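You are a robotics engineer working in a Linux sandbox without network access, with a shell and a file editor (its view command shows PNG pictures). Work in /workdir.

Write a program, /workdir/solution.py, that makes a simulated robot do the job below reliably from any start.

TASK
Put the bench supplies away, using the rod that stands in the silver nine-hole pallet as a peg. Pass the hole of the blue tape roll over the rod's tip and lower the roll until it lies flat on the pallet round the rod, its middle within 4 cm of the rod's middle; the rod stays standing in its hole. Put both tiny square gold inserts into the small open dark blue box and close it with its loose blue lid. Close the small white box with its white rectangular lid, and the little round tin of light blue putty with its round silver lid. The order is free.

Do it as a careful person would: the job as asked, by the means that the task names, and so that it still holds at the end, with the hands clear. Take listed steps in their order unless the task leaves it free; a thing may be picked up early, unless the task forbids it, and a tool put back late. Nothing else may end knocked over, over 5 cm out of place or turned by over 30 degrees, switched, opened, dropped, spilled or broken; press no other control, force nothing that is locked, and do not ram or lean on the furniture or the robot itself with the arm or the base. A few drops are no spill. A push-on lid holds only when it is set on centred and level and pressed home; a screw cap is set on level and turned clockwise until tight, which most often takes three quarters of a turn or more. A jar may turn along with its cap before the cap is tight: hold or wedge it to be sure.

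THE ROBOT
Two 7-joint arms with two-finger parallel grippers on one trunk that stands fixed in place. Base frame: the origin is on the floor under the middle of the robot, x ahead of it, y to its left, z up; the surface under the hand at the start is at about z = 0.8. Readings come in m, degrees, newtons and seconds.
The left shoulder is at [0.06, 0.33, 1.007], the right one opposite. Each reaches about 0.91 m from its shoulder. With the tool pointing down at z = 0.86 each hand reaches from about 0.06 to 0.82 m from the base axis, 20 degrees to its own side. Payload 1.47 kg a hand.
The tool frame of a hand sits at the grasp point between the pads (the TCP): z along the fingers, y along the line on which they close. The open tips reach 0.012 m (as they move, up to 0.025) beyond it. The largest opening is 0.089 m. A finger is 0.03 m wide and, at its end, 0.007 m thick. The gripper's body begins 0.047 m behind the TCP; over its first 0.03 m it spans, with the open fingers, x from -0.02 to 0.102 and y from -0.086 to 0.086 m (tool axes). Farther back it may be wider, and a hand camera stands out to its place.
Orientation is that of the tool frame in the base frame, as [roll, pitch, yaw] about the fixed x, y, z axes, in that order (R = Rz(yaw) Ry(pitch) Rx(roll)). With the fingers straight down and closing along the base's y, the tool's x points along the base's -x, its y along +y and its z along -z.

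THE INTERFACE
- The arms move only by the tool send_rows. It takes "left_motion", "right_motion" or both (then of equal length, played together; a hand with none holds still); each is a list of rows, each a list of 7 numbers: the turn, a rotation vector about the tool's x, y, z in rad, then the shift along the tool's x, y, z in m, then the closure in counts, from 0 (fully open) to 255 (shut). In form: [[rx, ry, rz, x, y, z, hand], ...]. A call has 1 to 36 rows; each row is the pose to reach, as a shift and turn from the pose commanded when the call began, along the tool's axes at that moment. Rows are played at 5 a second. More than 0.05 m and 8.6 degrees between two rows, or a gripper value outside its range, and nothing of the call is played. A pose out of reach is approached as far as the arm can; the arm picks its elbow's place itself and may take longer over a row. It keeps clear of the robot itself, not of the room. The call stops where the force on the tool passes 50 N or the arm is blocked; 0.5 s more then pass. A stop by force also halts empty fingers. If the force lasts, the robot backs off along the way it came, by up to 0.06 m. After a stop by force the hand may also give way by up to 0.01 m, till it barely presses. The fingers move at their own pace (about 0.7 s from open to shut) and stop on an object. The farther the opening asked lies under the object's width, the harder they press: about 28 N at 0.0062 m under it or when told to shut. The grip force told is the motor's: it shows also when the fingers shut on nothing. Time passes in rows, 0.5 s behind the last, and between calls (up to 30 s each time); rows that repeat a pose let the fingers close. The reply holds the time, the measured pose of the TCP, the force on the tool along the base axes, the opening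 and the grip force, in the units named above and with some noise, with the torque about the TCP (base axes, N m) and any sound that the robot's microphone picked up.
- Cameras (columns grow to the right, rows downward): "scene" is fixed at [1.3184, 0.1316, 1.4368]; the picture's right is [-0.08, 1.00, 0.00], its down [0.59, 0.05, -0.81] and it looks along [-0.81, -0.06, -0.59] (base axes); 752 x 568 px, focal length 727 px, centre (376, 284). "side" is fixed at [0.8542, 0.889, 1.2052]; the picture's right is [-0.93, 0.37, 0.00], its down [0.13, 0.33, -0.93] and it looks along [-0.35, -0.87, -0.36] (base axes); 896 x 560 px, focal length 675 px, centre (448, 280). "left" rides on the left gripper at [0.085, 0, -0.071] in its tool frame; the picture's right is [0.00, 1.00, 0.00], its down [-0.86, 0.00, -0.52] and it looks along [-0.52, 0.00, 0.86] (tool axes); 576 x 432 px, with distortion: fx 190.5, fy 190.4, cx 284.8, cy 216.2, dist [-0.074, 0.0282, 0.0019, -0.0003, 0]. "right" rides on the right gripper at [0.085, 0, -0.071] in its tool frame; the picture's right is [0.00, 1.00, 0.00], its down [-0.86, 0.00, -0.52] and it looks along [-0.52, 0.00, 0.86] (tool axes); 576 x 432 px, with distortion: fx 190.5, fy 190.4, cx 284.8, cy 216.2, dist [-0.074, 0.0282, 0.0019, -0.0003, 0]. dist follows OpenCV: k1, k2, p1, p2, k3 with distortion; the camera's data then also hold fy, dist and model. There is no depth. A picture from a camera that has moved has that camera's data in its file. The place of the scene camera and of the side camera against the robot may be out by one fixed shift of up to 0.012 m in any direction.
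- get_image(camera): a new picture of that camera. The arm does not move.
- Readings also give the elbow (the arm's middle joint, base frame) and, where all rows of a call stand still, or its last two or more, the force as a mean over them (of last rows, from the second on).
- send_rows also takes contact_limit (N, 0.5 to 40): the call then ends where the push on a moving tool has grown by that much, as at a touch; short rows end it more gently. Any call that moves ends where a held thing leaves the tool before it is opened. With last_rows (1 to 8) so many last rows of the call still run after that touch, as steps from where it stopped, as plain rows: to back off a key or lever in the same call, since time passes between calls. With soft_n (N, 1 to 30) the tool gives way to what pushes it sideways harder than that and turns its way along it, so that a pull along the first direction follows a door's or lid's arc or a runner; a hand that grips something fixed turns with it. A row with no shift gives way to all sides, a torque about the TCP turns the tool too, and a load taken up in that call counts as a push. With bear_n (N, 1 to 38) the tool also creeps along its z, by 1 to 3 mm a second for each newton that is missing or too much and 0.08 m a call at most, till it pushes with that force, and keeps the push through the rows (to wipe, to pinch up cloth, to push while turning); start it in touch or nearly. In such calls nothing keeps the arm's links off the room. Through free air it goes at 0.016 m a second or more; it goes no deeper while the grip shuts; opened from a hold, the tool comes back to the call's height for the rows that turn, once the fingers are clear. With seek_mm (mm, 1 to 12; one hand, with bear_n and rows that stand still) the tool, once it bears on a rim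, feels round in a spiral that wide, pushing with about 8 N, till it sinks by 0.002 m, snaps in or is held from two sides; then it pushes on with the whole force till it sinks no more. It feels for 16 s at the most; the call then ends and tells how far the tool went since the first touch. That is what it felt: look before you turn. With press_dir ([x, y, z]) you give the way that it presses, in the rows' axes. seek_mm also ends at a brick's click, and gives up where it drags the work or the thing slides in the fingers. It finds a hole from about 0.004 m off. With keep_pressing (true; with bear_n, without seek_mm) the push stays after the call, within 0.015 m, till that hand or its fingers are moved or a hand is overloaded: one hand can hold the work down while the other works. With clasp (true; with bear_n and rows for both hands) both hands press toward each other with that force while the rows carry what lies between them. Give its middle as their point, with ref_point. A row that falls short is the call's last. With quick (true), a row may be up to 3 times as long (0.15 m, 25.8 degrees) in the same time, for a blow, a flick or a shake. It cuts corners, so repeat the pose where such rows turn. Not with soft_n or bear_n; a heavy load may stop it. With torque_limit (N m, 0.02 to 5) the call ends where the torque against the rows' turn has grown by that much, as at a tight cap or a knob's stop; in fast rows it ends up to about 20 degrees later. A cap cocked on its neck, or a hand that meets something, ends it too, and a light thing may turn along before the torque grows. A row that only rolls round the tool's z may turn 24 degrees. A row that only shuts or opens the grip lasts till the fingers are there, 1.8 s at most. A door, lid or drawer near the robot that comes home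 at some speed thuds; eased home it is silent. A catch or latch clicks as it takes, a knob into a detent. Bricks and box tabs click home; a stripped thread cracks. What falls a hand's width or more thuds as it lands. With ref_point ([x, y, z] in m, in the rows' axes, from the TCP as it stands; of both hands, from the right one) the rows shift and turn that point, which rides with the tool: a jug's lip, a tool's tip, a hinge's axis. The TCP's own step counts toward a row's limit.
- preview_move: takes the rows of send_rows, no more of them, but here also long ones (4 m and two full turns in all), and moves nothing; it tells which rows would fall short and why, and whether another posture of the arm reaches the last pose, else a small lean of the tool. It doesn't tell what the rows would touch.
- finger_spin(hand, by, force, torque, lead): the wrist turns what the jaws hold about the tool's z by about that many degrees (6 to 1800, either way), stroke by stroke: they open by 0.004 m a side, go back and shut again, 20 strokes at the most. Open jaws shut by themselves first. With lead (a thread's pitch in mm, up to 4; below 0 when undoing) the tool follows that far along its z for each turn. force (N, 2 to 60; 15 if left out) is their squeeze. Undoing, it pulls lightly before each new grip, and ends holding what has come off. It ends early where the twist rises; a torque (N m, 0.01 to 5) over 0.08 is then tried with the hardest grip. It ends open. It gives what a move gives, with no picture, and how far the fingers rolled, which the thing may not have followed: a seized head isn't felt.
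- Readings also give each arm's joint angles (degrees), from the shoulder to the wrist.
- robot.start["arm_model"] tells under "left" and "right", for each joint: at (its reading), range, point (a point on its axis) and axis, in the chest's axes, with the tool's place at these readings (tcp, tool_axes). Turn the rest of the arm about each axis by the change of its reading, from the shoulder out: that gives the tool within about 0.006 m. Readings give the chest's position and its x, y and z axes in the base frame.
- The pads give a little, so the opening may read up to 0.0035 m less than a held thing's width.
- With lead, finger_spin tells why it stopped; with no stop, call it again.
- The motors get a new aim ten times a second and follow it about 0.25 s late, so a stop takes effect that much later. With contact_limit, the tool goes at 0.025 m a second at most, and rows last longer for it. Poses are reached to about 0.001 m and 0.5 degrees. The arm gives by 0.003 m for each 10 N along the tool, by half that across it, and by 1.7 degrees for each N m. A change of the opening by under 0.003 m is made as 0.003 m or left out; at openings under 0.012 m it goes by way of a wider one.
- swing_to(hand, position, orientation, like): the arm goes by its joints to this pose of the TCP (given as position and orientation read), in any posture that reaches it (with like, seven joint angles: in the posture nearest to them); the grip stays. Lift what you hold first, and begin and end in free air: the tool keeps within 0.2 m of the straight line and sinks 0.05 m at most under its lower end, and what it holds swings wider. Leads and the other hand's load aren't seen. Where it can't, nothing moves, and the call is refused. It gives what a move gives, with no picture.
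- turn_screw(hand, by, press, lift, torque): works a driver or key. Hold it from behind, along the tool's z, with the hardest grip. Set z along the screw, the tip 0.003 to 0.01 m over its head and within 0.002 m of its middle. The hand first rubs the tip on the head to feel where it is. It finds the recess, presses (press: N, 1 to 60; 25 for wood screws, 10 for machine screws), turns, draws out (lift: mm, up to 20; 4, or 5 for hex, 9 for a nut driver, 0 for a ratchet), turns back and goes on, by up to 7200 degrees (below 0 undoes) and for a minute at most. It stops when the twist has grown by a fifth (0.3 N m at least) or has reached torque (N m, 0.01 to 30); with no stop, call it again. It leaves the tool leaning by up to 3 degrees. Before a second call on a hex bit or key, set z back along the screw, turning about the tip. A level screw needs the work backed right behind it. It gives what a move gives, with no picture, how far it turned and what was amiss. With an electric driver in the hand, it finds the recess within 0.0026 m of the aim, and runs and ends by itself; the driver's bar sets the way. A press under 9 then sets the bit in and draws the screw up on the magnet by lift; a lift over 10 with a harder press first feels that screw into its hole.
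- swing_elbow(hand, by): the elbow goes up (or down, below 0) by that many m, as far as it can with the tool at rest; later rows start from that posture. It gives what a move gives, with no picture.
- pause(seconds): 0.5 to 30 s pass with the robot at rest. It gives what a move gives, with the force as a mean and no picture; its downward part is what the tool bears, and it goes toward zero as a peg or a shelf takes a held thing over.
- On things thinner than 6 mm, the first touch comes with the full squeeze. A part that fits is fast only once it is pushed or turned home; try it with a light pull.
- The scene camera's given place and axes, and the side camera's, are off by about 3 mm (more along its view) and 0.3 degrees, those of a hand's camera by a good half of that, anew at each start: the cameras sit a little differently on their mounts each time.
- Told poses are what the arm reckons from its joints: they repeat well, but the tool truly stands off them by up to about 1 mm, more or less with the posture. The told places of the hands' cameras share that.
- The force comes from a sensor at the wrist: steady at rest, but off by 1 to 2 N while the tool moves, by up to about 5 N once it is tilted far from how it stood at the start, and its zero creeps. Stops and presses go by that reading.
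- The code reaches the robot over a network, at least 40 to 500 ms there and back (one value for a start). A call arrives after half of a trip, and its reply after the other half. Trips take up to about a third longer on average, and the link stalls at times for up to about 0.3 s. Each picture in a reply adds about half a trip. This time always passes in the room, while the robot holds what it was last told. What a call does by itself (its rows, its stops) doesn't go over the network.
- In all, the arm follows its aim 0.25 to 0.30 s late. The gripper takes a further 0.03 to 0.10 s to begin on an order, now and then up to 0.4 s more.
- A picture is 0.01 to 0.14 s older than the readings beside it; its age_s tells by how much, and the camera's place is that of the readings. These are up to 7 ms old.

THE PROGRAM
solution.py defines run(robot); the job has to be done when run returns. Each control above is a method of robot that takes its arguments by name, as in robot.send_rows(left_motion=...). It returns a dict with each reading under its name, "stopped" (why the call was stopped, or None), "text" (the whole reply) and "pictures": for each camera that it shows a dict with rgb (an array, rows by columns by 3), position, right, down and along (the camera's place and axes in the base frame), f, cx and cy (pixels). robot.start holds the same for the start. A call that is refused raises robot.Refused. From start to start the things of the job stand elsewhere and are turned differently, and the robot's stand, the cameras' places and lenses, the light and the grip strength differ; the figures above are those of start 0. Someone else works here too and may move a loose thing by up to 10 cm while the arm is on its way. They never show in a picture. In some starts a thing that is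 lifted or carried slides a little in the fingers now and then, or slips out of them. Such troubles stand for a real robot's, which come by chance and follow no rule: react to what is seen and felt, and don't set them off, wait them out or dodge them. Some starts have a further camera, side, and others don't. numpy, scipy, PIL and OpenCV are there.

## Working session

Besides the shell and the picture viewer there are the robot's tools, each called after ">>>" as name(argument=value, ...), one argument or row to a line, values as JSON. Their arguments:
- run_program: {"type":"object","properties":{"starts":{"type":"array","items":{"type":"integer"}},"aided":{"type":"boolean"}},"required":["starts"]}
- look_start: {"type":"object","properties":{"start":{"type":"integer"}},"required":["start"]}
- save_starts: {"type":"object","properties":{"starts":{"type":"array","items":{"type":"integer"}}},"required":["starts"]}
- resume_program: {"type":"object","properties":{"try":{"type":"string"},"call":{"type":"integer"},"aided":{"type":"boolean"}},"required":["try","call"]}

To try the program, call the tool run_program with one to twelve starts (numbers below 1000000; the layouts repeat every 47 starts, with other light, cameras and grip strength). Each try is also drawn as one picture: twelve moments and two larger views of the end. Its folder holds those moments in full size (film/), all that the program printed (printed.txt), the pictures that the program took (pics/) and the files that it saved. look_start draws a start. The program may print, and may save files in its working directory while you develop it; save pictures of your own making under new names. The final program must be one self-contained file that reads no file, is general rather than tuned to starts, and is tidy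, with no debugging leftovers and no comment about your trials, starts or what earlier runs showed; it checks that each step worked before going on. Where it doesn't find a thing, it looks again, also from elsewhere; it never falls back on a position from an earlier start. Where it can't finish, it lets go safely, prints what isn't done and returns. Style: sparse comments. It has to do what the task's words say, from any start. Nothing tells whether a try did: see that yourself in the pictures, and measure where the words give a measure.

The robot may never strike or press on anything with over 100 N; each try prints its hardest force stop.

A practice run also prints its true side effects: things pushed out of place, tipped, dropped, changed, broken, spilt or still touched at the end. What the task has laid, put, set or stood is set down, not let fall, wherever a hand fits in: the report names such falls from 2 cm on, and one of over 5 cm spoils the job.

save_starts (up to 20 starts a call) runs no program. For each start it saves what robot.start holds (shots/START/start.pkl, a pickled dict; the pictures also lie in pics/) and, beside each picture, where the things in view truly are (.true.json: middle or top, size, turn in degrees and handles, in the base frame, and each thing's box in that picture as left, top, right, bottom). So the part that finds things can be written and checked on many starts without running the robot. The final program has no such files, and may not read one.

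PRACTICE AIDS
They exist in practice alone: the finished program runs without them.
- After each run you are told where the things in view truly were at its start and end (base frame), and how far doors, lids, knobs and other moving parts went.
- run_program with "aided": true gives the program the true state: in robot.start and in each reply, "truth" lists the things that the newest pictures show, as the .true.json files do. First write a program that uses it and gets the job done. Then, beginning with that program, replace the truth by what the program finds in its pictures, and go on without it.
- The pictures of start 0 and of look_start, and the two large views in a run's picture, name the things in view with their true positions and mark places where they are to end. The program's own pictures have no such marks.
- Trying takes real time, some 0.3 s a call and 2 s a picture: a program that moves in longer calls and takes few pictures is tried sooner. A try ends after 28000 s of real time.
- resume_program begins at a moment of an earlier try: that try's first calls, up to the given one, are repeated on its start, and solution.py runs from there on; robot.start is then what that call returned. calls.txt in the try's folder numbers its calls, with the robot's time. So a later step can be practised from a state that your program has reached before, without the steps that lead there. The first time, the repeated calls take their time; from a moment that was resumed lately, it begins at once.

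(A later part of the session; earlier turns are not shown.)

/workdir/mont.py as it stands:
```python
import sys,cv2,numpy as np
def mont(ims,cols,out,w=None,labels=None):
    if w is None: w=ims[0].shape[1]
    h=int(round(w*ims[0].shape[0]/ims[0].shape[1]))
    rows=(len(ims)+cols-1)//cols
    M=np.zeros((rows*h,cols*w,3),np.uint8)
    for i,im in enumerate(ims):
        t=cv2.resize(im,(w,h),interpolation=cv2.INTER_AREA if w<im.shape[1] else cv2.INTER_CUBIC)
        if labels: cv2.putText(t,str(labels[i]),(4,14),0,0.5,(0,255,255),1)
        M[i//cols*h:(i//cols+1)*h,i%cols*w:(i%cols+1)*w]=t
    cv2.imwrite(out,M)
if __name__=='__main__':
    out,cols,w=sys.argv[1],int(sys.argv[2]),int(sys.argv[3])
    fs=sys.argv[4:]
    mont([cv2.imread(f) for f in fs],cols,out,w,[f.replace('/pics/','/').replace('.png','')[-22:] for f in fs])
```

```bash
cd /workdir; grep '0.8 \]' runs/003_start0/printed.txt | cut -c1-130; python3 mont.py v/a.png 3 576 runs/003_start0/pics/0{15,17,22,24,34,48}_left.png; python3 - <<'E'
import cv2
from mont import mont
d='runs/003_start0/pics/'
ims=[cv2.imread(d+f'{n}_side.png')[60:560,180:680] for n in ('031','046','055')]+[cv2.imread(d+f'{n}_scene.png')[100:450,402:752] for n in ('033','047','056')]
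mont(ims,3,'v/b.png',500)
E
```

```text
go [0.68 0.42 0.8 ] | t 27.5 [0.68, 0.42, 0.8124] [179.9, -0.1, 160.1] F [-0.1, -0.2, 0.8] T [0.0, 0.02, -0.01] gap 0.0888 0.0 q [
go [0.68 0.42 0.8 ] | t 33.2 [0.6798, 0.4198, 0.8223] [180.0, 0.0, 159.9] F [0.2, -0.1, 0.8] T [0.01, 0.04, 0.0] gap 0.0541 0.0 q 
go [0.68 0.42 0.8 ] | t 37.6 [0.68, 0.4199, 0.8244] [-180.0, 0.0, 160.0] F [0.0, -0.4, 0.7] T [0.04, 0.01, 0.0] gap 0.0368 0.1 q [
go [0.68 0.42 0.8 ] | t 42.1 [0.6802, 0.4199, 0.8255] [-180.0, 0.0, 159.9] F [-0.1, -0.3, 0.9] T [0.04, -0.01, 0.0] gap 0.0141 0.0
go [0.68 0.42 0.8 ] | t 47.2 [0.6799, 0.4197, 0.8243] [-180.0, 0.0, 160.0] F [-0.1, -0.4, 0.9] T [0.03, 0.01, 0.01] gap 0.0 22.5 q
```

View /workdir/v/a.png

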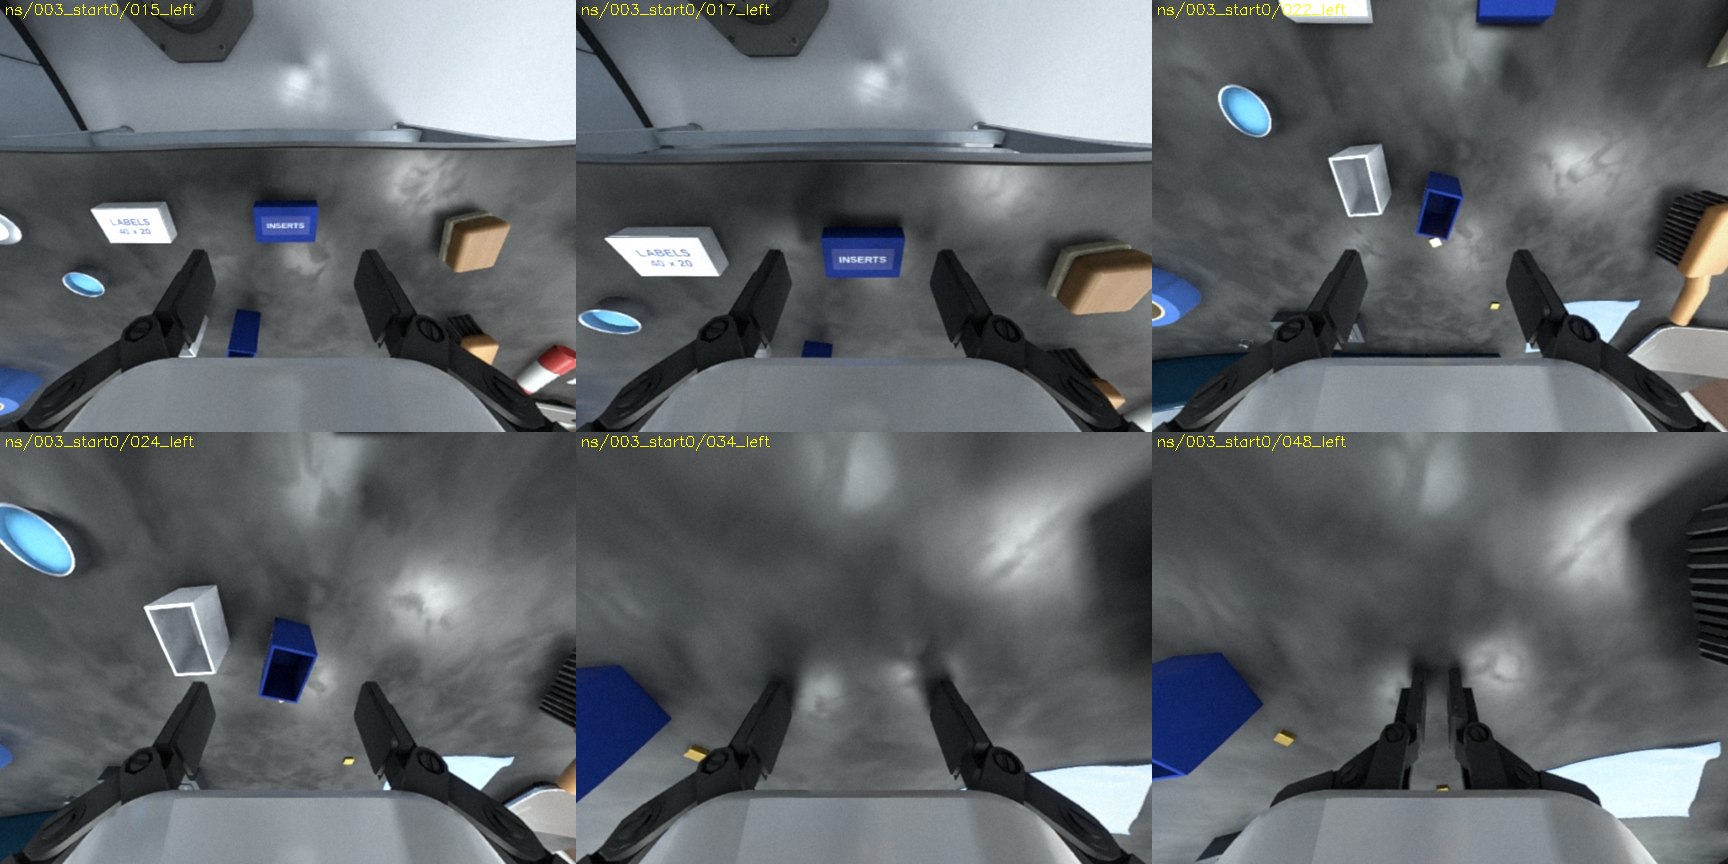

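View /workdir/v/b.png

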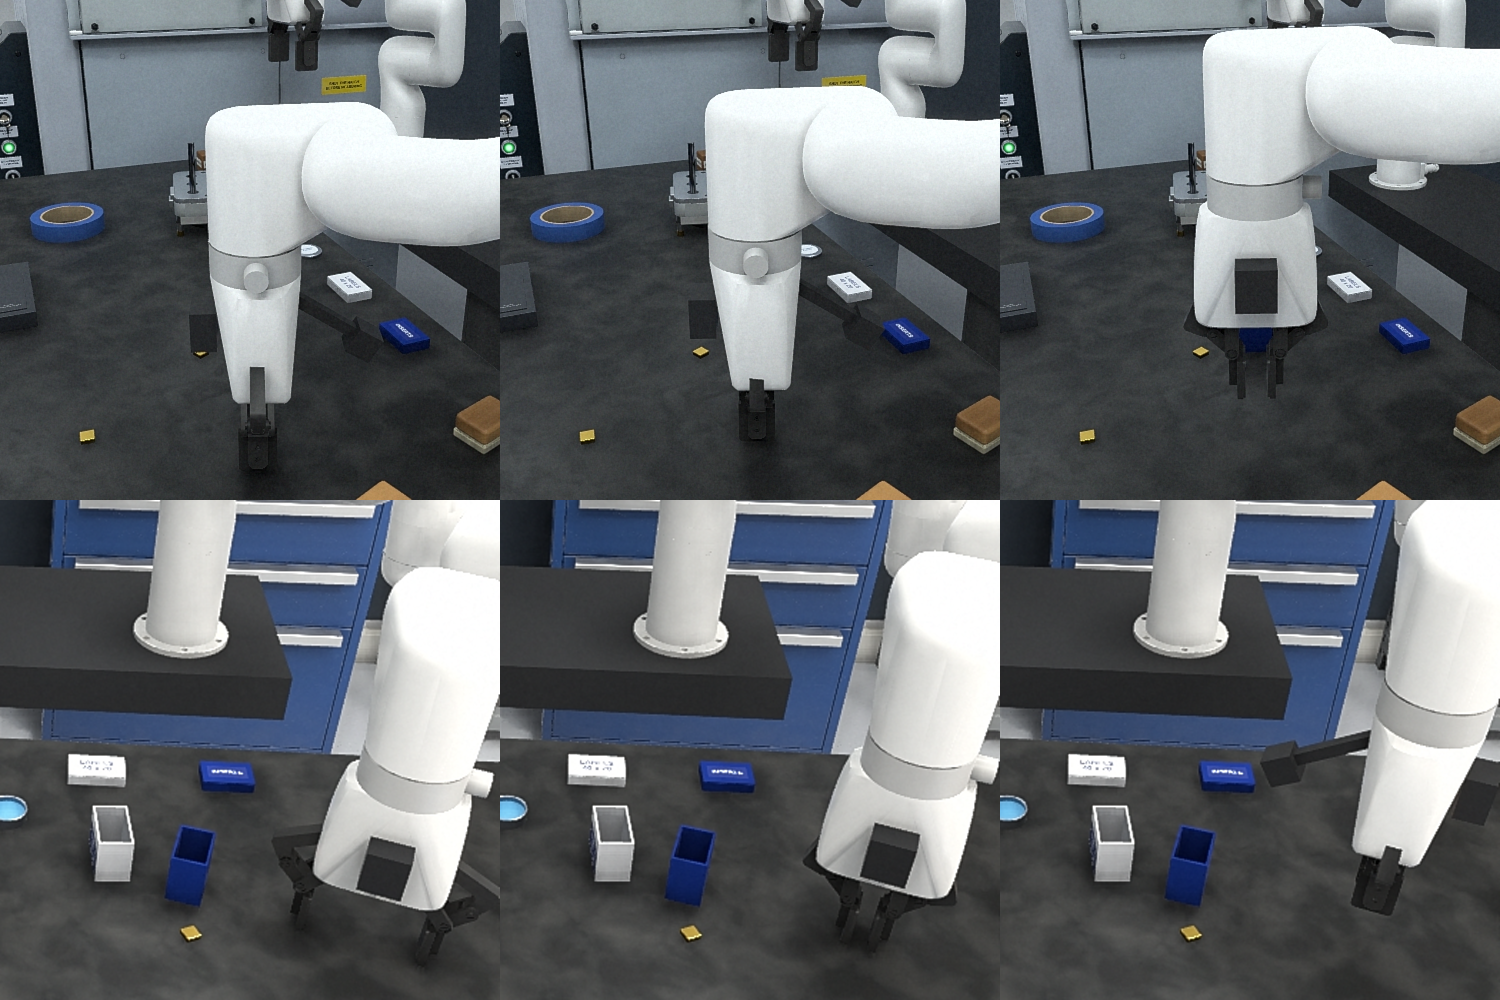

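```bash
cd /workdir; python3 - <<'E'
import pickle,numpy as np
for s in range(31):
    d=pickle.load(open(f'shots/{s}/start.pkl','rb'))
    print(s,np.round(d['left_joint angles']).astype(int),np.round(d['right_joint angles']).astype(int),d['pictures']['side']['position'],d['pictures']['left']['cx'],d['pictures']['right']['dist'][0])
E
cat > exp/base.py <<'E'
import numpy as np, pickle, time
from scipy.spatial.transform import Rotation as Rot
def frame(h,l=0.0): return Rot.from_euler('xyz',[180,-l,h],degrees=True).as_matrix()
def tip(gap): return 0.012-0.04204+np.sqrt(0.055**2-(0.035465-(0.0888-gap)/2)**2)
def counts(gap): return float(np.interp(gap,[0,0.008,0.0141,0.0189,0.0368,0.0541,0.072,0.0888],[255,230,215,200,150,100,50,0]))
class Arm:
    def __init__(s,b,name):
        s.b=b; s.n=name; s.g=0; s.h=-180 if name=='left' else 180; s.sync()
    def rd(s,k): return s.b.last[s.n+'_'+k]
    def sync(s):
        s.p=np.array(s.rd('position')); o=s.rd('orientation'); s.R=Rot.from_euler('xyz',o,degrees=True).as_matrix()
        s.h+=(o[2]-s.h+180)%360-180; s.l=-o[1]
    def go(s,p=None,h=None,l=None,gap=None,step=0.04,hold=0,quiet=True,**kw):
        p=s.p if p is None else np.array(p,float); h=s.h if h is None else h; l=s.l if l is None else l
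        if gap is not None: s.g=counts(gap)
        n=int(np.ceil(max(1e-3,np.linalg.norm(p-s.p)/step,np.hypot(h-s.h,l-s.l)/8)))
        P=[(s.p+(p-s.p)*t,s.h+(h-s.h)*t,s.l+(l-s.l)*t) for t in list(np.arange(1,n+1)/n)+[1]*hold]
        m=20 if abs(h-s.h)>150 else 36
        for i in range(0,len(P),m):
            rows=[[*map(float,Rot.from_matrix(s.R.T@frame(a,c)).as_rotvec()),*map(float,s.R.T@(q-s.p)),s.g] for q,a,c in P[i:i+m]]
            rep=s.b.note(s.b.r.send_rows(**{s.n+'_motion':rows},**kw))
            s.p,s.h,s.l=P[i:i+m][-1]; s.R=frame(s.h,s.l)
            if rep['stopped'] or 'bear_n' in kw or np.linalg.norm(s.p-s.rd('position'))>0.012: s.sync(); quiet=False; break
        if not quiet: s.say('go',np.round(p,4))
        return rep
    def say(s,*a):
        l=s.b.last
        print(*a,'| t',l['time_s'],s.rd('position'),s.rd('orientation'),'F',s.rd('wrist_force'),'T',s.rd('torque'),'gap',s.rd('finger_gap'),s.rd('finger_force'),(l['stopped'] or '')[:60])
class B:
    def __init__(s, robot):
        s.r=robot; s.last={}; s.log=[]; s.truth={}; s.keys=set(robot.start)
        s.note(robot.start); s.L=Arm(s,'left'); s.R=Arm(s,'right')
    def note(s,rep):
        s.last={**s.last,**rep}
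        for k in rep:
            if k not in s.keys and 'joints allow' not in k and k!='taken': print('   >>',k,rep[k])
        for t in rep.get('truth',[]) or []: s.truth[t['name']]=t
        return rep
    def pic(s,c,tag=''):
        rep=s.note(s.r.get_image(camera=c))
        s.log.append((tag,c,dict(s.last)))
        return rep
    def t(s,*ns):
        for n in ns:
            t=s.truth[n]; print('   TRUE',n,t['centre'],t['yaw'],t['tilt'],t['foot_top_z'])
    def save(s): pickle.dump(s.log,open('log.pkl','wb'))
def near(a,ref,per): return ref+(a-ref+per/2)%per-per/2
E
cat > exp/e2.py <<'E'
def run(robot):
    b=B(robot); L=b.L; R=b.R
    R.go([0.45,-0.35,1.08],0)
    L.go([0.55,0.3,1.0],0); b.pic('left','survey')
    ins=[t for t in robot.start['truth'] if 'square' in t['name']]
    box=b.truth['insert box']
    for t,lean in zip(ins,(0,30)):
        c=np.array(t['centre']); h=near(t['yaw'],0,90); Rm=frame(h,lean)
        o=np.array([0,0,0.025-0.0015]) if lean==0 else np.array([-0.012,0,0.025-0.001])
        p=c-Rm@o
        L.go(p+[0,0,0.08],h,lean,gap=0.03); b.pic('left','ins')
        L.go(p+[0,0,0.012]); b.pic('left','ins')
        L.go(p-[0,0,0.005],step=0.002,contact_limit=3)
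        L.go(L.p+[0,0,0.001]); L.go(gap=0,quiet=False); b.pic('left','ins held')
        L.go(L.p+[0,0,0.08],quiet=False); b.pic('left','ins held'); print([x for x in b.last['truth'] if 'square' in x['name']])
        h=near(box['yaw']+(90 if lean==0 else 0),0,180); p=np.array([*box['centre'][:2],0.85])-frame(h,lean)@o
        L.go(p+[0,0,0.03],h); b.pic('left','over box')
        L.go(p+[0,0,0.01])
        L.go(p-[0,0,0.035],step=0.002,contact_limit=2,quiet=False); b.pic('left','in box'); b.pic('side')
        L.go(L.p+[0,0,0.002]); L.go(gap=0.018,quiet=False); L.go(L.p+[0,0,0.06],step=0.01); b.pic('left','after'); b.t('insert box')
    for ln,bn,w,H,top in (('insert box lid','insert box',0.035,0.012,0.847),('label box lid','label box',0.057,0.012,0.844),('putty tin lid','putty tin',0.046,0.006,0.811)):
        t=b.truth[ln]; u=b.truth[bn]; off=90 if w==0.035 else 0
        h=near(t['yaw']+off,-10,180); p=np.array([*t['centre'][:2],0.8+tip(w)+(0.003 if H>0.01 else 0.001)])
        L.go(p+[0,0,0.08],h,0,gap=w+0.02); b.pic('left',ln)
        L.go(p+[0,0,0.02]); L.go(p,step=0.004,contact_limit=3); b.pic('left',ln)
        L.go(gap=0,quiet=False); b.pic('left','held')
        L.go(p+[0,0,0.08],quiet=False); b.pic('left','held'); b.t(ln)
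        h=near(u['yaw']+off,0,180) if H>0.01 else 0
        q=np.array([*u['centre'][:2],p[2]+top-0.8])
        L.go([q[0],q[1],p[2]+0.08],h); b.pic('left','over')
        L.go(q+[0,0,0.015],step=0.01); b.pic('left','over'); b.t(ln,bn)
        print('rim touch expected at',q[2])
        L.go(q-[0,0,0.02],step=0.001,contact_limit=3,quiet=False); b.pic('left','touch'); b.t(ln,bn)
        L.go(hold=5,bear_n=25,seek_mm=3); b.pic('left','seek'); b.t(ln,bn)
        L.go(gap=w+0.012,quiet=False); L.go(L.p+[0,0,0.05],step=0.01); b.pic('left','done'); b.t(ln,bn)
        L.go([L.p[0],L.p[1],0.93])
    b.pic('side')
    b.save()
E
cat exp/base.py exp/e2.py > solution.py
```

```text
0 [  81  -61  -38  123  -34  108 -132] [  28    8   12   90   -2   82 -140] [0.8542 0.889  1.2052] 284.8 -0.074
1 [  76  -33  -42  115  -22   91 -141] [  38  -12    0  107    0   85 -141] [0.1723 0.7856 1.1914] 284.8 -0.074
2 [  78  -36  -44  122  -25   86 -139] [  56  -20  -18  116   -6   84 -140] [ 1.3026 -0.135   1.2886] 284.8 -0.074
3 [-67 -30  26 108  13  99 137] [-56 -15  33  96   8  96 158] [0.4787 0.9542 1.1311] 284.8 -0.074
4 [  83  -42  -46  121  -29   90 -135] [  29    2    5   90    0   88 -145] [ 1.4067 -0.1919  1.1663] 284.8 -0.074
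5 [-65  -9  47 107   6  79 160] [-57 -34  17 111  10 101 140] [1.299  0.3821 1.3532] 284.8 -0.074
6 [  62  -25  -23  107   -9   96 -139] [  57  -24  -19  110   -8   92 -141] [1.1176 0.463  1.1285] 284.8 -0.074
7 [  64  -46  -35  125  -25   95 -144] [-50 -33  12 113   7  99 141] [0.5428 0.7233 1.3514] 284.8 -0.074
8 [  68  -39  -36  117  -22   96 -144] [-15 -29  -9 103  -4 105 156] [1.3257 0.0976 1.3079] 284.8 -0.074
9 [-65 -28  46 113  20  88 157] [  27    6   11   88   -1   86 -142] [0.9494 0.7829 1.2136] 284.8 -0.074
10 [  28    9   13   91   -2   80 -139] [-55 -36  28 119  16  93 150] [ 0.9435 -1.0641  1.139 ] 284.8 -0.074
11 [  79  -43  -30  113  -21  105 -130] [  56  -20  -18  108   -6   92 -141] [0.7361 0.786  1.3264] 284.8 -0.074
12 [  60  -39  -23  119  -14   97 -139] [  35   -8    5  104    1   84 -140] [0.0836 1.1187 1.2074] 284.8 -0.074
13 [  76  -30  -32  112  -16   94 -134] [  56  -20  -18  116   -6   83 -140] [ 1.2524 -0.4556  1.1165] 284.8 -0.074
14 [-85 -27  59 111  23  84 149] [  42  -13   -5  102   -1   91 -142] [0.8717 0.7755 1.2439] 284.8 -0.074
15 [  64  -32  -24  116  -13   94 -138] [  55  -18  -17  106   -5   92 -141] [0.7088 0.73   1.2006] 284.8 -0.074
16 [-34 -27  20 123   9  83 163] [  29    3    7   91    0   86 -144] [ 0.8971 -0.7162  1.1208] 284.8 -0.074
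17 [  82  -47  -44  122  -31   94 -134] [  58  -23  -20  115   -8   88 -140] [0.8713 0.7458 1.1737] 284.8 -0.074
18 [  38  -18  -14  120   -4   78 -155] [  83  -23  -49  115  -17   81 -140] [ 1.2988 -0.1435  1.1149] 284.8 -0.074
19 [  56  -42  -30  119  -20   98 -150] [  36   -8    4  100    1   89 -140] [0.8932 0.69   1.2974] 284.8 -0.074
20 [  81  -47  -46  109  -33  105 -144] [-19 -32  -7 112  -4 100 154] [1.4137 0.022  1.158 ] 284.8 -0.074
21 [  63  -40  -24  116  -15  102 -138] [  47  -13   -8   97   -2   96 -142] [0.2843 0.7432 1.2651] 284.8 -0.074
22 [-62 -22  44 115  15  81 158] [  37   -8    4  110    0   78 -139] [0.3663 0.8289 1.1356] 284.8 -0.074
23 [  67  -37  -26  114  -16  100 -136] [-58 -13  22  97   5  95 144] [0.7825 0.8121 1.2331] 284.8 -0.074
24 [  58  -38  -32  123  -19   91 -148] [  50  -16  -12  105   -3   91 -142] [0.9407 0.7144 1.2787] 284.8 -0.074
25 [-66 -29  36 121  17  84 144] [  36   -7    5  108    1   79 -139] [1.213  0.2016 1.2042] 284.8 -0.074
26 [  72  -26  -42  120  -17   81 -143] [-55 -36  12 123   7  92 136] [ 1.0936 -0.6838  1.2062] 284.8 -0.074
27 [  61  -49  -30  117  -23  107 -147] [  38   -7    3  107    0   81 -139] [0.0686 0.7865 1.1056] 284.8 -0.074
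28 [-40 -22  21 122   8  80 158] [  35   12    7   85   -2   83 -137] [0.1485 0.9355 1.1941] 284.8 -0.074
29 [  64  -36  -24  117  -14   96 -138] [  57  -24  -19  108   -8   94 -141] [0.8423 0.631  1.1467] 284.8 -0.074
30 [  41   -1    4   91    0   90 -135] [-55 -24  29 110  11  92 152] [ 1.2076 -0.3772  1.2545] 284.8 -0.074
```

>>> run_program(
  starts=[0],
  aided=true,
)

```text
start 0: the program ran to its end; ended at 163 s after 110 calls; force stops 0; side effects: none; picture: runs/004_start0/film.png
truly, at the start (base frame, m): masking tape middle [0.782, -0.158, 0.812], turned -160.0 degrees; aluminium rod pallet middle [0.551, -0.108, 0.833], turned 166.0 degrees; square carbide insert middle [0.691, 0.277, 0.802], turned 114.0 degrees; insert box middle [0.628, 0.28, 0.823], turned 75.0 degrees; square carbide insert middle [0.825, 0.373, 0.802], turned -95.0 degrees; label box middle [0.602, 0.212, 0.822], turned 94.0 degrees; putty tin middle [0.545, 0.116, 0.806], turned 30.0 degrees; carbide rod blank middle [0.597, -0.076, 0.894], turned 166.0 degrees; putty tin lid middle [0.47, 0.073, 0.803], turned 180.0 degrees; insert box lid middle [0.47, 0.333, 0.806], turned 180.0 degrees; label box lid middle [0.47, 0.203, 0.806], turned 180.0 degrees; felt oiling block middle [0.49, 0.5, 0.812], turned -165.0 degrees; ruby tipped master pin middle [0.48, -0.38, 0.852], turned 180.0 degrees
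truly, at the end (base frame, m): masking tape middle [0.782, -0.158, 0.812], turned -160.0 degrees; aluminium rod pallet middle [0.551, -0.108, 0.833], turned 166.0 degrees; square carbide insert middle [0.628, 0.279, 0.802], turned 75.0 degrees; insert box middle [0.625, 0.332, 0.823], turned 71.0 degrees; square carbide insert middle [0.627, 0.281, 0.807], turned -15.0 degrees; label box middle [0.605, 0.213, 0.822], turned 94.0 degrees; putty tin middle [0.547, 0.114, 0.806], turned 30.0 degrees; putty tin lid middle [0.547, 0.114, 0.81], turned 180.0 degrees; label box lid middle [0.605, 0.213, 0.84], turned 94.0 degrees; carbide rod blank middle [0.597, -0.076, 0.894], turned 166.0 degrees; ruby tipped master pin middle [0.48, -0.38, 0.852], turned 180.0 degrees; insert box lid middle [0.625, 0.332, 0.843], turned -109.0 degrees; master pin stand middle [0.48, -0.38, 0.82], turned 180.0 degrees; machine hatch door middle [0.49, -0.546, 1.366], slid to 0.0 (shut 0.0, open 0.37); steel setting block middle [0.882, 0.071, 0.811], turned 180.0 degrees; measuring spindle middle [0.45, -0.72, 1.124], turned to 0.0 degrees (shut 0.0, open 360.0)
truly, parts that move: machine hatch door slides from 0 (shut) to 370 (open) mm: 0 at the start, 0 to 0 on the way, 0 at the end; measuring spindle turns from 0 (shut) to 360 (open) degrees: 0 at the start, 0 to 0 on the way, 0 at the end
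, 0.3, -85.8] F [-0.3, 0.3, 1.6] T [-0.03, 0.02, 0.0] gap 0.0563 27.7 stopped in row 6 (left hand): it sank and bears again, or is
   TRUE label box lid [0.605, 0.212, 0.84] 94.0 0 [0.834, 0.846]
   TRUE label box [0.605, 0.212, 0.822] 94.0 0 [0.8, 0.844]
go [0.6052 0.2144 0.8572] | t 131.2 [0.605, 0.2144, 0.8557] [179.8, 0.3, -85.8] F [-0.2, -0.1, 0.3] T [0.01, -0.03, 0.0] gap 0.0688 0.0 
   TRUE label box lid [0.605, 0.213, 0.84] 94.0 0 [0.834, 0.846]
   TRUE label box [0.605, 0.213, 0.822] 94.0 0 [0.8, 0.844]
   >> left_mean force [-0.46, 0.3, 2.52]
   >> right_mean force [-0.12, 0.06, 0.16]
go [0.47   0.073  0.8241] | t 142.4 [0.4705, 0.0731, 0.8242] [-180.0, 0.0, 0.0] F [-0.6, 0.6, 2.9] T [0.02, 0.0, 0.0] gap 0.0456 27.5 
go [0.47   0.073  0.9041] | t 143.8 [0.4701, 0.0731, 0.9037] [-180.0, 0.0, 0.1] F [0.0, 0.0, 0.6] T [0.01, -0.01, -0.01] gap 0.0456 27.3 
   TRUE putty tin lid [0.47, 0.072, 0.883] 180.0 0 [0.879, 0.886]
   TRUE putty tin lid [0.545, 0.115, 0.829] 180.0 0 [0.825, 0.832]
   TRUE putty tin [0.545, 0.116, 0.806] 30.0 0 [0.8, 0.811]
rim touch expected at 0.8351311930936294
   >> stopped in row 21 (left hand) the force on the tool changed by as much as was asked; the commanded pose now lies on the row's line, as far along as the tool got
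go [0.545  0.116  0.8151] | t 152.6 [0.5458, 0.1158, 0.8317] [-180.0, 0.0, 0.0] F [-0.1, -0.3, 0.7] T [0.03, -0.04, 0.0] gap 0.0456 27.4 stopped in row 21 (left hand): the force on the tool changed
   TRUE putty tin lid [0.545, 0.115, 0.811] 180.0 0 [0.808, 0.814]
   TRUE putty tin [0.546, 0.115, 0.806] 30.0 0 [0.8, 0.811]
   >> left_mean force [-1.13, 0.82, 10.56]
   >> right_mean force [-0.09, 0.0, 0.07]
   >> the left tool went since the first touch [0.0012, -0.0006, -0.0067]
   >> heard snap
   >> stopped in row 6 (left hand) it sank and bears again, or is held from two sides; the commanded pose is now the measured one
go [0.5458 0.1158 0.8317] | t 157.5 [0.5474, 0.1147, 0.8245] [-179.8, -0.1, -0.1] F [-0.4, -0.1, 1.4] T [0.07, -0.01, 0.0] gap 0.0456 27.5 stopped in row 6 (left hand): it sank and bears again, or is
   TRUE putty tin lid [0.547, 0.114, 0.81] 180.0 0 [0.806, 0.813]
   TRUE putty tin [0.547, 0.114, 0.806] 30.0 0 [0.8, 0.811]
go [0.5474 0.1147 0.8245] | t 159.2 [0.5476, 0.1146, 0.8234] [-179.9, -0.1, -0.1] F [-0.1, -0.4, 0.2] T [0.07, -0.02, -0.01] gap 0.0584 0.0 
   TRUE putty tin lid [0.547, 0.114, 0.81] 180.0 0 [0.806, 0.813]
   TRUE putty tin [0.547, 0.114, 0.806] 30.0 0 [0.8, 0.811]
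```

```bash
cd /workdir; cat $(ls -d runs/* | tail -1)/printed.txt | cut -c1-330
```

```text
   >> stopped in row 9 (left hand) the force on the tool changed by as much as was asked; the commanded pose now lies on the row's line, as far along as the tool got
go [0.691  0.277  0.8205] | t 18.5 [0.6908, 0.2772, 0.8251] [179.9, 0.0, 24.1] F [0.3, -0.1, 1.0] T [0.03, 0.05, 0.0] gap 0.0301 0.1 stopped in row 9 (left hand): the force on the tool changed 
   >> left_mean force [0.2, -0.1, 0.35]
   >> right_mean force [-0.09, 0.0, -0.29]
go [0.6908 0.2772 0.8261] | t 20.7 [0.6908, 0.277, 0.8258] [-179.7, -0.1, 24.1] F [0.0, -0.2, 0.2] T [0.04, 0.0, -0.01] gap 0.0128 27.7 
go [0.6908 0.2772 0.9061] | t 22.2 [0.6907, 0.2768, 0.9063] [-179.7, -0.1, 24.1] F [0.3, -0.1, 0.2] T [0.01, 0.04, 0.0] gap 0.0128 28.0 
[{'name': 'square carbide insert', 'centre': [0.691, 0.277, 0.882], 'size': [0.013, 0.013, 0.005], 'yaw': 114.0, 'tilt': 0, 'foot_top_z': [0.88, 0.885]}, {'name': 'square carbide insert', 'centre': [0.825, 0.373, 0.802], 'size': [0.013, 0.013, 0.005], 'yaw': -95.0, 'tilt': 0, 'foot_top_z': [0.8, 0.805]}]
go [0.628  0.28   0.8385] | t 30.6 [0.6277, 0.28, 0.838] [-179.7, 0.1, -15.1] F [-0.1, -0.4, -0.2] T [0.05, -0.01, 0.0] gap 0.0128 28.1 
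   >> left_mean force [0.09, -0.25, 0.33]
   >> right_mean force [-0.08, 0.01, -0.15]
go [0.628  0.28   0.8405] | t 33.2 [0.6281, 0.2801, 0.8403] [-179.7, 0.1, -15.1] F [0.2, -0.2, 0.3] T [0.03, 0.03, 0.0] gap 0.0176 0.0 
   TRUE insert box [0.622, 0.333, 0.823] 71.0 0 [0.8, 0.847]
   >> stopped in row 9 (left hand) the force on the tool changed by as much as was asked; the commanded pose now lies on the row's line, as far along as the tool got
go [0.8234 0.3731 0.8238] | t 42.2 [0.8234, 0.3721, 0.8289] [-180.0, -29.7, -5.0] F [-0.2, 0.4, 0.2] T [-0.05, -0.03, -0.03] gap 0.0296 0.1 stopped in row 9 (left hand): the force on the tool changed 
   >> left_mean force [-0.17, 0.57, -0.1]
   >> right_mean force [-0.09, 0.3, -0.09]
go [0.8234 0.3721 0.8299] | t 45.3 [0.8232, 0.3729, 0.8292] [-179.9, -29.7, -5.1] F [0.0, 0.7, -0.2] T [-0.07, -0.01, -0.05] gap 0.0128 27.9 
go [0.8234 0.3721 0.9099] | t 46.6 [0.8224, 0.3729, 0.909] [-180.0, -29.6, -5.0] F [-0.3, 0.5, -0.8] T [-0.06, -0.08, -0.04] gap 0.0128 27.7 
[{'name': 'square carbide insert', 'centre': [0.628, 0.279, 0.802], 'size': [0.013, 0.013, 0.005], 'yaw': 75.0, 'tilt': 0, 'foot_top_z': [0.8, 0.805]}, {'name': 'square carbide insert', 'centre': [0.824, 0.372, 0.883], 'size': [0.013, 0.013, 0.005], 'yaw': -95.0, 'tilt': 0, 'foot_top_z': [0.88, 0.885]}]
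go [0.6276 0.2784 0.8418] | t 56.2 [0.6272, 0.2797, 0.84] [180.0, -30.0, 75.0] F [0.4, 0.1, -0.1] T [0.0, 0.06, 0.03] gap 0.0128 27.5 
   >> left_mean force [0.29, 0.07, 0.06]
   >> right_mean force [0.0, 0.09, -0.17]
go [0.6276 0.2784 0.8438] | t 58.8 [0.6273, 0.2794, 0.8424] [180.0, -30.0, 75.0] F [0.3, 0.0, 0.3] T [-0.01, 0.05, 0.02] gap 0.0189 0.0 
   TRUE insert box [0.622, 0.333, 0.823] 71.0 0 [0.8, 0.847]
   >> left_mean force [-0.1, -0.1, 0.24]
   >> right_mean force [-0.02, 0.03, -0.09]
go [0.47   0.333  0.8273] | t 71.9 [0.4698, 0.3342, 0.8257] [-179.9, 0.2, -90.2] F [-0.2, -0.1, 0.3] T [0.03, -0.04, 0.0] gap 0.0347 28.1 
go [0.47   0.333  0.9073] | t 73.3 [0.4691, 0.334, 0.9057] [-179.8, 0.1, -90.2] F [0.1, 0.1, 0.6] T [0.01, 0.02, 0.0] gap 0.0347 27.6 
   TRUE insert box lid [0.469, 0.333, 0.886] 179.0 0 [0.88, 0.892]
   TRUE insert box lid [0.621, 0.333, 0.869] -110.0 1 [0.862, 0.875]
   TRUE insert box [0.622, 0.333, 0.823] 71.0 0 [0.8, 0.847]
rim touch expected at 0.874289004914502
   >> stopped in row 20 (left hand) the force on the tool changed by as much as was asked; the commanded pose now lies on the row's line, as far along as the tool got
go [0.622  0.333  0.8543] | t 82.3 [0.6222, 0.3341, 0.872] [-179.8, -0.2, -19.1] F [0.0, 0.0, 1.2] T [0.01, -0.01, 0.0] gap 0.0347 27.7 stopped in row 20 (left hand): the force on the tool changed
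   TRUE insert box lid [0.622, 0.333, 0.853] -110.0 1 [0.846, 0.859]
   TRUE insert box [0.622, 0.333, 0.824] 71.0 0 [0.8, 0.847]
   >> left_mean force [0.03, -0.26, 8.46]
   >> right_mean force [-0.06, 0.22, -0.02]
   >> the left tool went since the first touch [0.0023, -0.0004, -0.0091]
   >> heard snap
   >> stopped in row 6 (left hand) it sank and bears again, or is held from two sides; the commanded pose is now the measured one
go [0.6222 0.3341 0.872 ] | t 96.6 [0.626, 0.3331, 0.8626] [-179.9, 0.4, -18.8] F [-0.3, 0.2, 1.4] T [0.0, 0.05, 0.01] gap 0.0347 28.4 stopped in row 6 (left hand): it sank and bears again, or is
   TRUE insert box lid [0.625, 0.332, 0.843] -109.0 0 [0.837, 0.849]
   TRUE insert box [0.626, 0.332, 0.824] 71.0 0 [0.8, 0.847]
go [0.626  0.3331 0.8626] | t 97.8 [0.6252, 0.3331, 0.8617] [-179.9, 0.3, -18.9] F [0.0, 0.0, 0.2] T [0.01, 0.0, 0.0] gap 0.0467 0.0 
   TRUE insert box lid [0.625, 0.332, 0.843] -109.0 0 [0.837, 0.849]
   TRUE insert box [0.625, 0.332, 0.823] 71.0 0 [0.8, 0.847]
   >> left_mean force [0.15, -0.09, 0.47]
   >> right_mean force [-0.07, 0.27, 0.06]
go [0.47   0.203  0.8244] | t 108.1 [0.4699, 0.203, 0.8231] [-179.9, 0.0, 0.0] F [0.1, 0.0, 0.4] T [0.01, 0.01, 0.0] gap 0.0568 27.5 
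go [0.47   0.203  0.9044] | t 109.5 [0.4691, 0.2038, 0.9036] [-179.9, -0.1, 0.0] F [0.4, 0.1, 0.2] T [-0.02, 0.08, -0.01] gap 0.0568 27.6 
   TRUE label box lid [0.469, 0.203, 0.886] 180.0 0 [0.88, 0.892]
   TRUE label box lid [0.601, 0.21, 0.866] 94.0 0 [0.859, 0.872]
   TRUE label box [0.602, 0.212, 0.822] 94.0 0 [0.8, 0.844]
rim touch expected at 0.8683624393876399
   >> stopped in row 19 (left hand) the force on the tool changed by as much as was asked; the commanded pose now lies on the row's line, as far along as the tool got
go [0.602  0.212  0.8484] | t 118.9 [0.6022, 0.2127, 0.8671] [-179.9, -0.1, -85.9] F [-0.1, -0.3, 1.5] T [0.08, 0.0, 0.01] gap 0.0563 27.4 stopped in row 19 (left hand): the force on the tool changed
   TRUE label box lid [0.602, 0.21, 0.85] 94.0 0 [0.844, 0.856]
   TRUE label box [0.602, 0.212, 0.822] 94.0 0 [0.8, 0.844]
   >> left_mean force [-0.7, 0.63, 8.46]
   >> right_mean force [-0.13, 0.2, 0.09]
   >> the left tool went since the first touch [0.0029, 0.002, -0.0093]
   >> heard snap
   >> stopped in row 6 (left hand) it sank and bears again, or is held from two sides; the commanded pose is now the measured one
go [0.6022 0.2127 0.8671] | t 130.1 [0.6052, 0.2144, 0.8572] [179.8, 0.3, -85.8] F [-0.3, 0.3, 1.6] T [-0.03, 0.02, 0.0] gap 0.0563 27.7 stopped in row 6 (left hand): it sank and bears again, or is
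   TRUE label box lid [0.605, 0.212, 0.84] 94.0 0 [0.834, 0.846]
   TRUE label box [0.605, 0.212, 0.822] 94.0 0 [0.8, 0.844]
go [0.6052 0.2144 0.8572] | t 131.2 [0.605, 0.2144, 0.8557] [179.8, 0.3, -85.8] F [-0.2, -0.1, 0.3] T [0.01, -0.03, 0.0] gap 0.0688 0.0 
   TRUE label box lid [0.605, 0.213, 0.84] 94.0 0 [0.834, 0.846]
   TRUE label box [0.605, 0.213, 0.822] 94.0 0 [0.8, 0.844]
   >> left_mean force [-0.46, 0.3, 2.52]
   >> right_mean force [-0.12, 0.06, 0.16]
go [0.47   0.073  0.8241] | t 142.4 [0.4705, 0.0731, 0.8242] [-180.0, 0.0, 0.0] F [-0.6, 0.6, 2.9] T [0.02, 0.0, 0.0] gap 0.0456 27.5 
go [0.47   0.073  0.9041] | t 143.8 [0.4701, 0.0731, 0.9037] [-180.0, 0.0, 0.1] F [0.0, 0.0, 0.6] T [0.01, -0.01, -0.01] gap 0.0456 27.3 
   TRUE putty tin lid [0.47, 0.072, 0.883] 180.0 0 [0.879, 0.886]
   TRUE putty tin lid [0.545, 0.115, 0.829] 180.0 0 [0.825, 0.832]
   TRUE putty tin [0.545, 0.116, 0.806] 30.0 0 [0.8, 0.811]
rim touch expected at 0.8351311930936294
   >> stopped in row 21 (left hand) the force on the tool changed by as much as was asked; the commanded pose now lies on the row's line, as far along as the tool got
go [0.545  0.116  0.8151] | t 152.6 [0.5458, 0.1158, 0.8317] [-180.0, 0.0, 0.0] F [-0.1, -0.3, 0.7] T [0.03, -0.04, 0.0] gap 0.0456 27.4 stopped in row 21 (left hand): the force on the tool changed
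   TRUE putty tin lid [0.545, 0.115, 0.811] 180.0 0 [0.808, 0.814]
   TRUE putty tin [0.546, 0.115, 0.806] 30.0 0 [0.8, 0.811]
   >> left_mean force [-1.13, 0.82, 10.56]
   >> right_mean force [-0.09, 0.0, 0.07]
   >> the left tool went since the first touch [0.0012, -0.0006, -0.0067]
   >> heard snap
   >> stopped in row 6 (left hand) it sank and bears again, or is held from two sides; the commanded pose is now the measured one
go [0.5458 0.1158 0.8317] | t 157.5 [0.5474, 0.1147, 0.8245] [-179.8, -0.1, -0.1] F [-0.4, -0.1, 1.4] T [0.07, -0.01, 0.0] gap 0.0456 27.5 stopped in row 6 (left hand): it sank and bears again, or is
   TRUE putty tin lid [0.547, 0.114, 0.81] 180.0 0 [0.806, 0.813]
   TRUE putty tin [0.547, 0.114, 0.806] 30.0 0 [0.8, 0.811]
go [0.5474 0.1147 0.8245] | t 159.2 [0.5476, 0.1146, 0.8234] [-179.9, -0.1, -0.1] F [-0.1, -0.4, 0.2] T [0.07, -0.02, -0.01] gap 0.0584 0.0 
   TRUE putty tin lid [0.547, 0.114, 0.81] 180.0 0 [0.806, 0.813]
   TRUE putty tin [0.547, 0.114, 0.806] 30.0 0 [0.8, 0.811]
```

```bash
cd /workdir; python3 - <<'E'
import pickle,cv2
from mont import mont
L=pickle.load(open('runs/004_start0/log.pkl','rb'))
ims=[];lb=[]
for i,(tag,c,r) in enumerate(L):
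    if c=='left':
        ims.append(r['pictures'][c]['rgb'][130:370,165:405,::-1].copy());lb.append(f'{i} {tag}')
print(len(ims))
mont(ims[1:],7,'v/a.png',260,lb[1:])
E
```

```text
42
```

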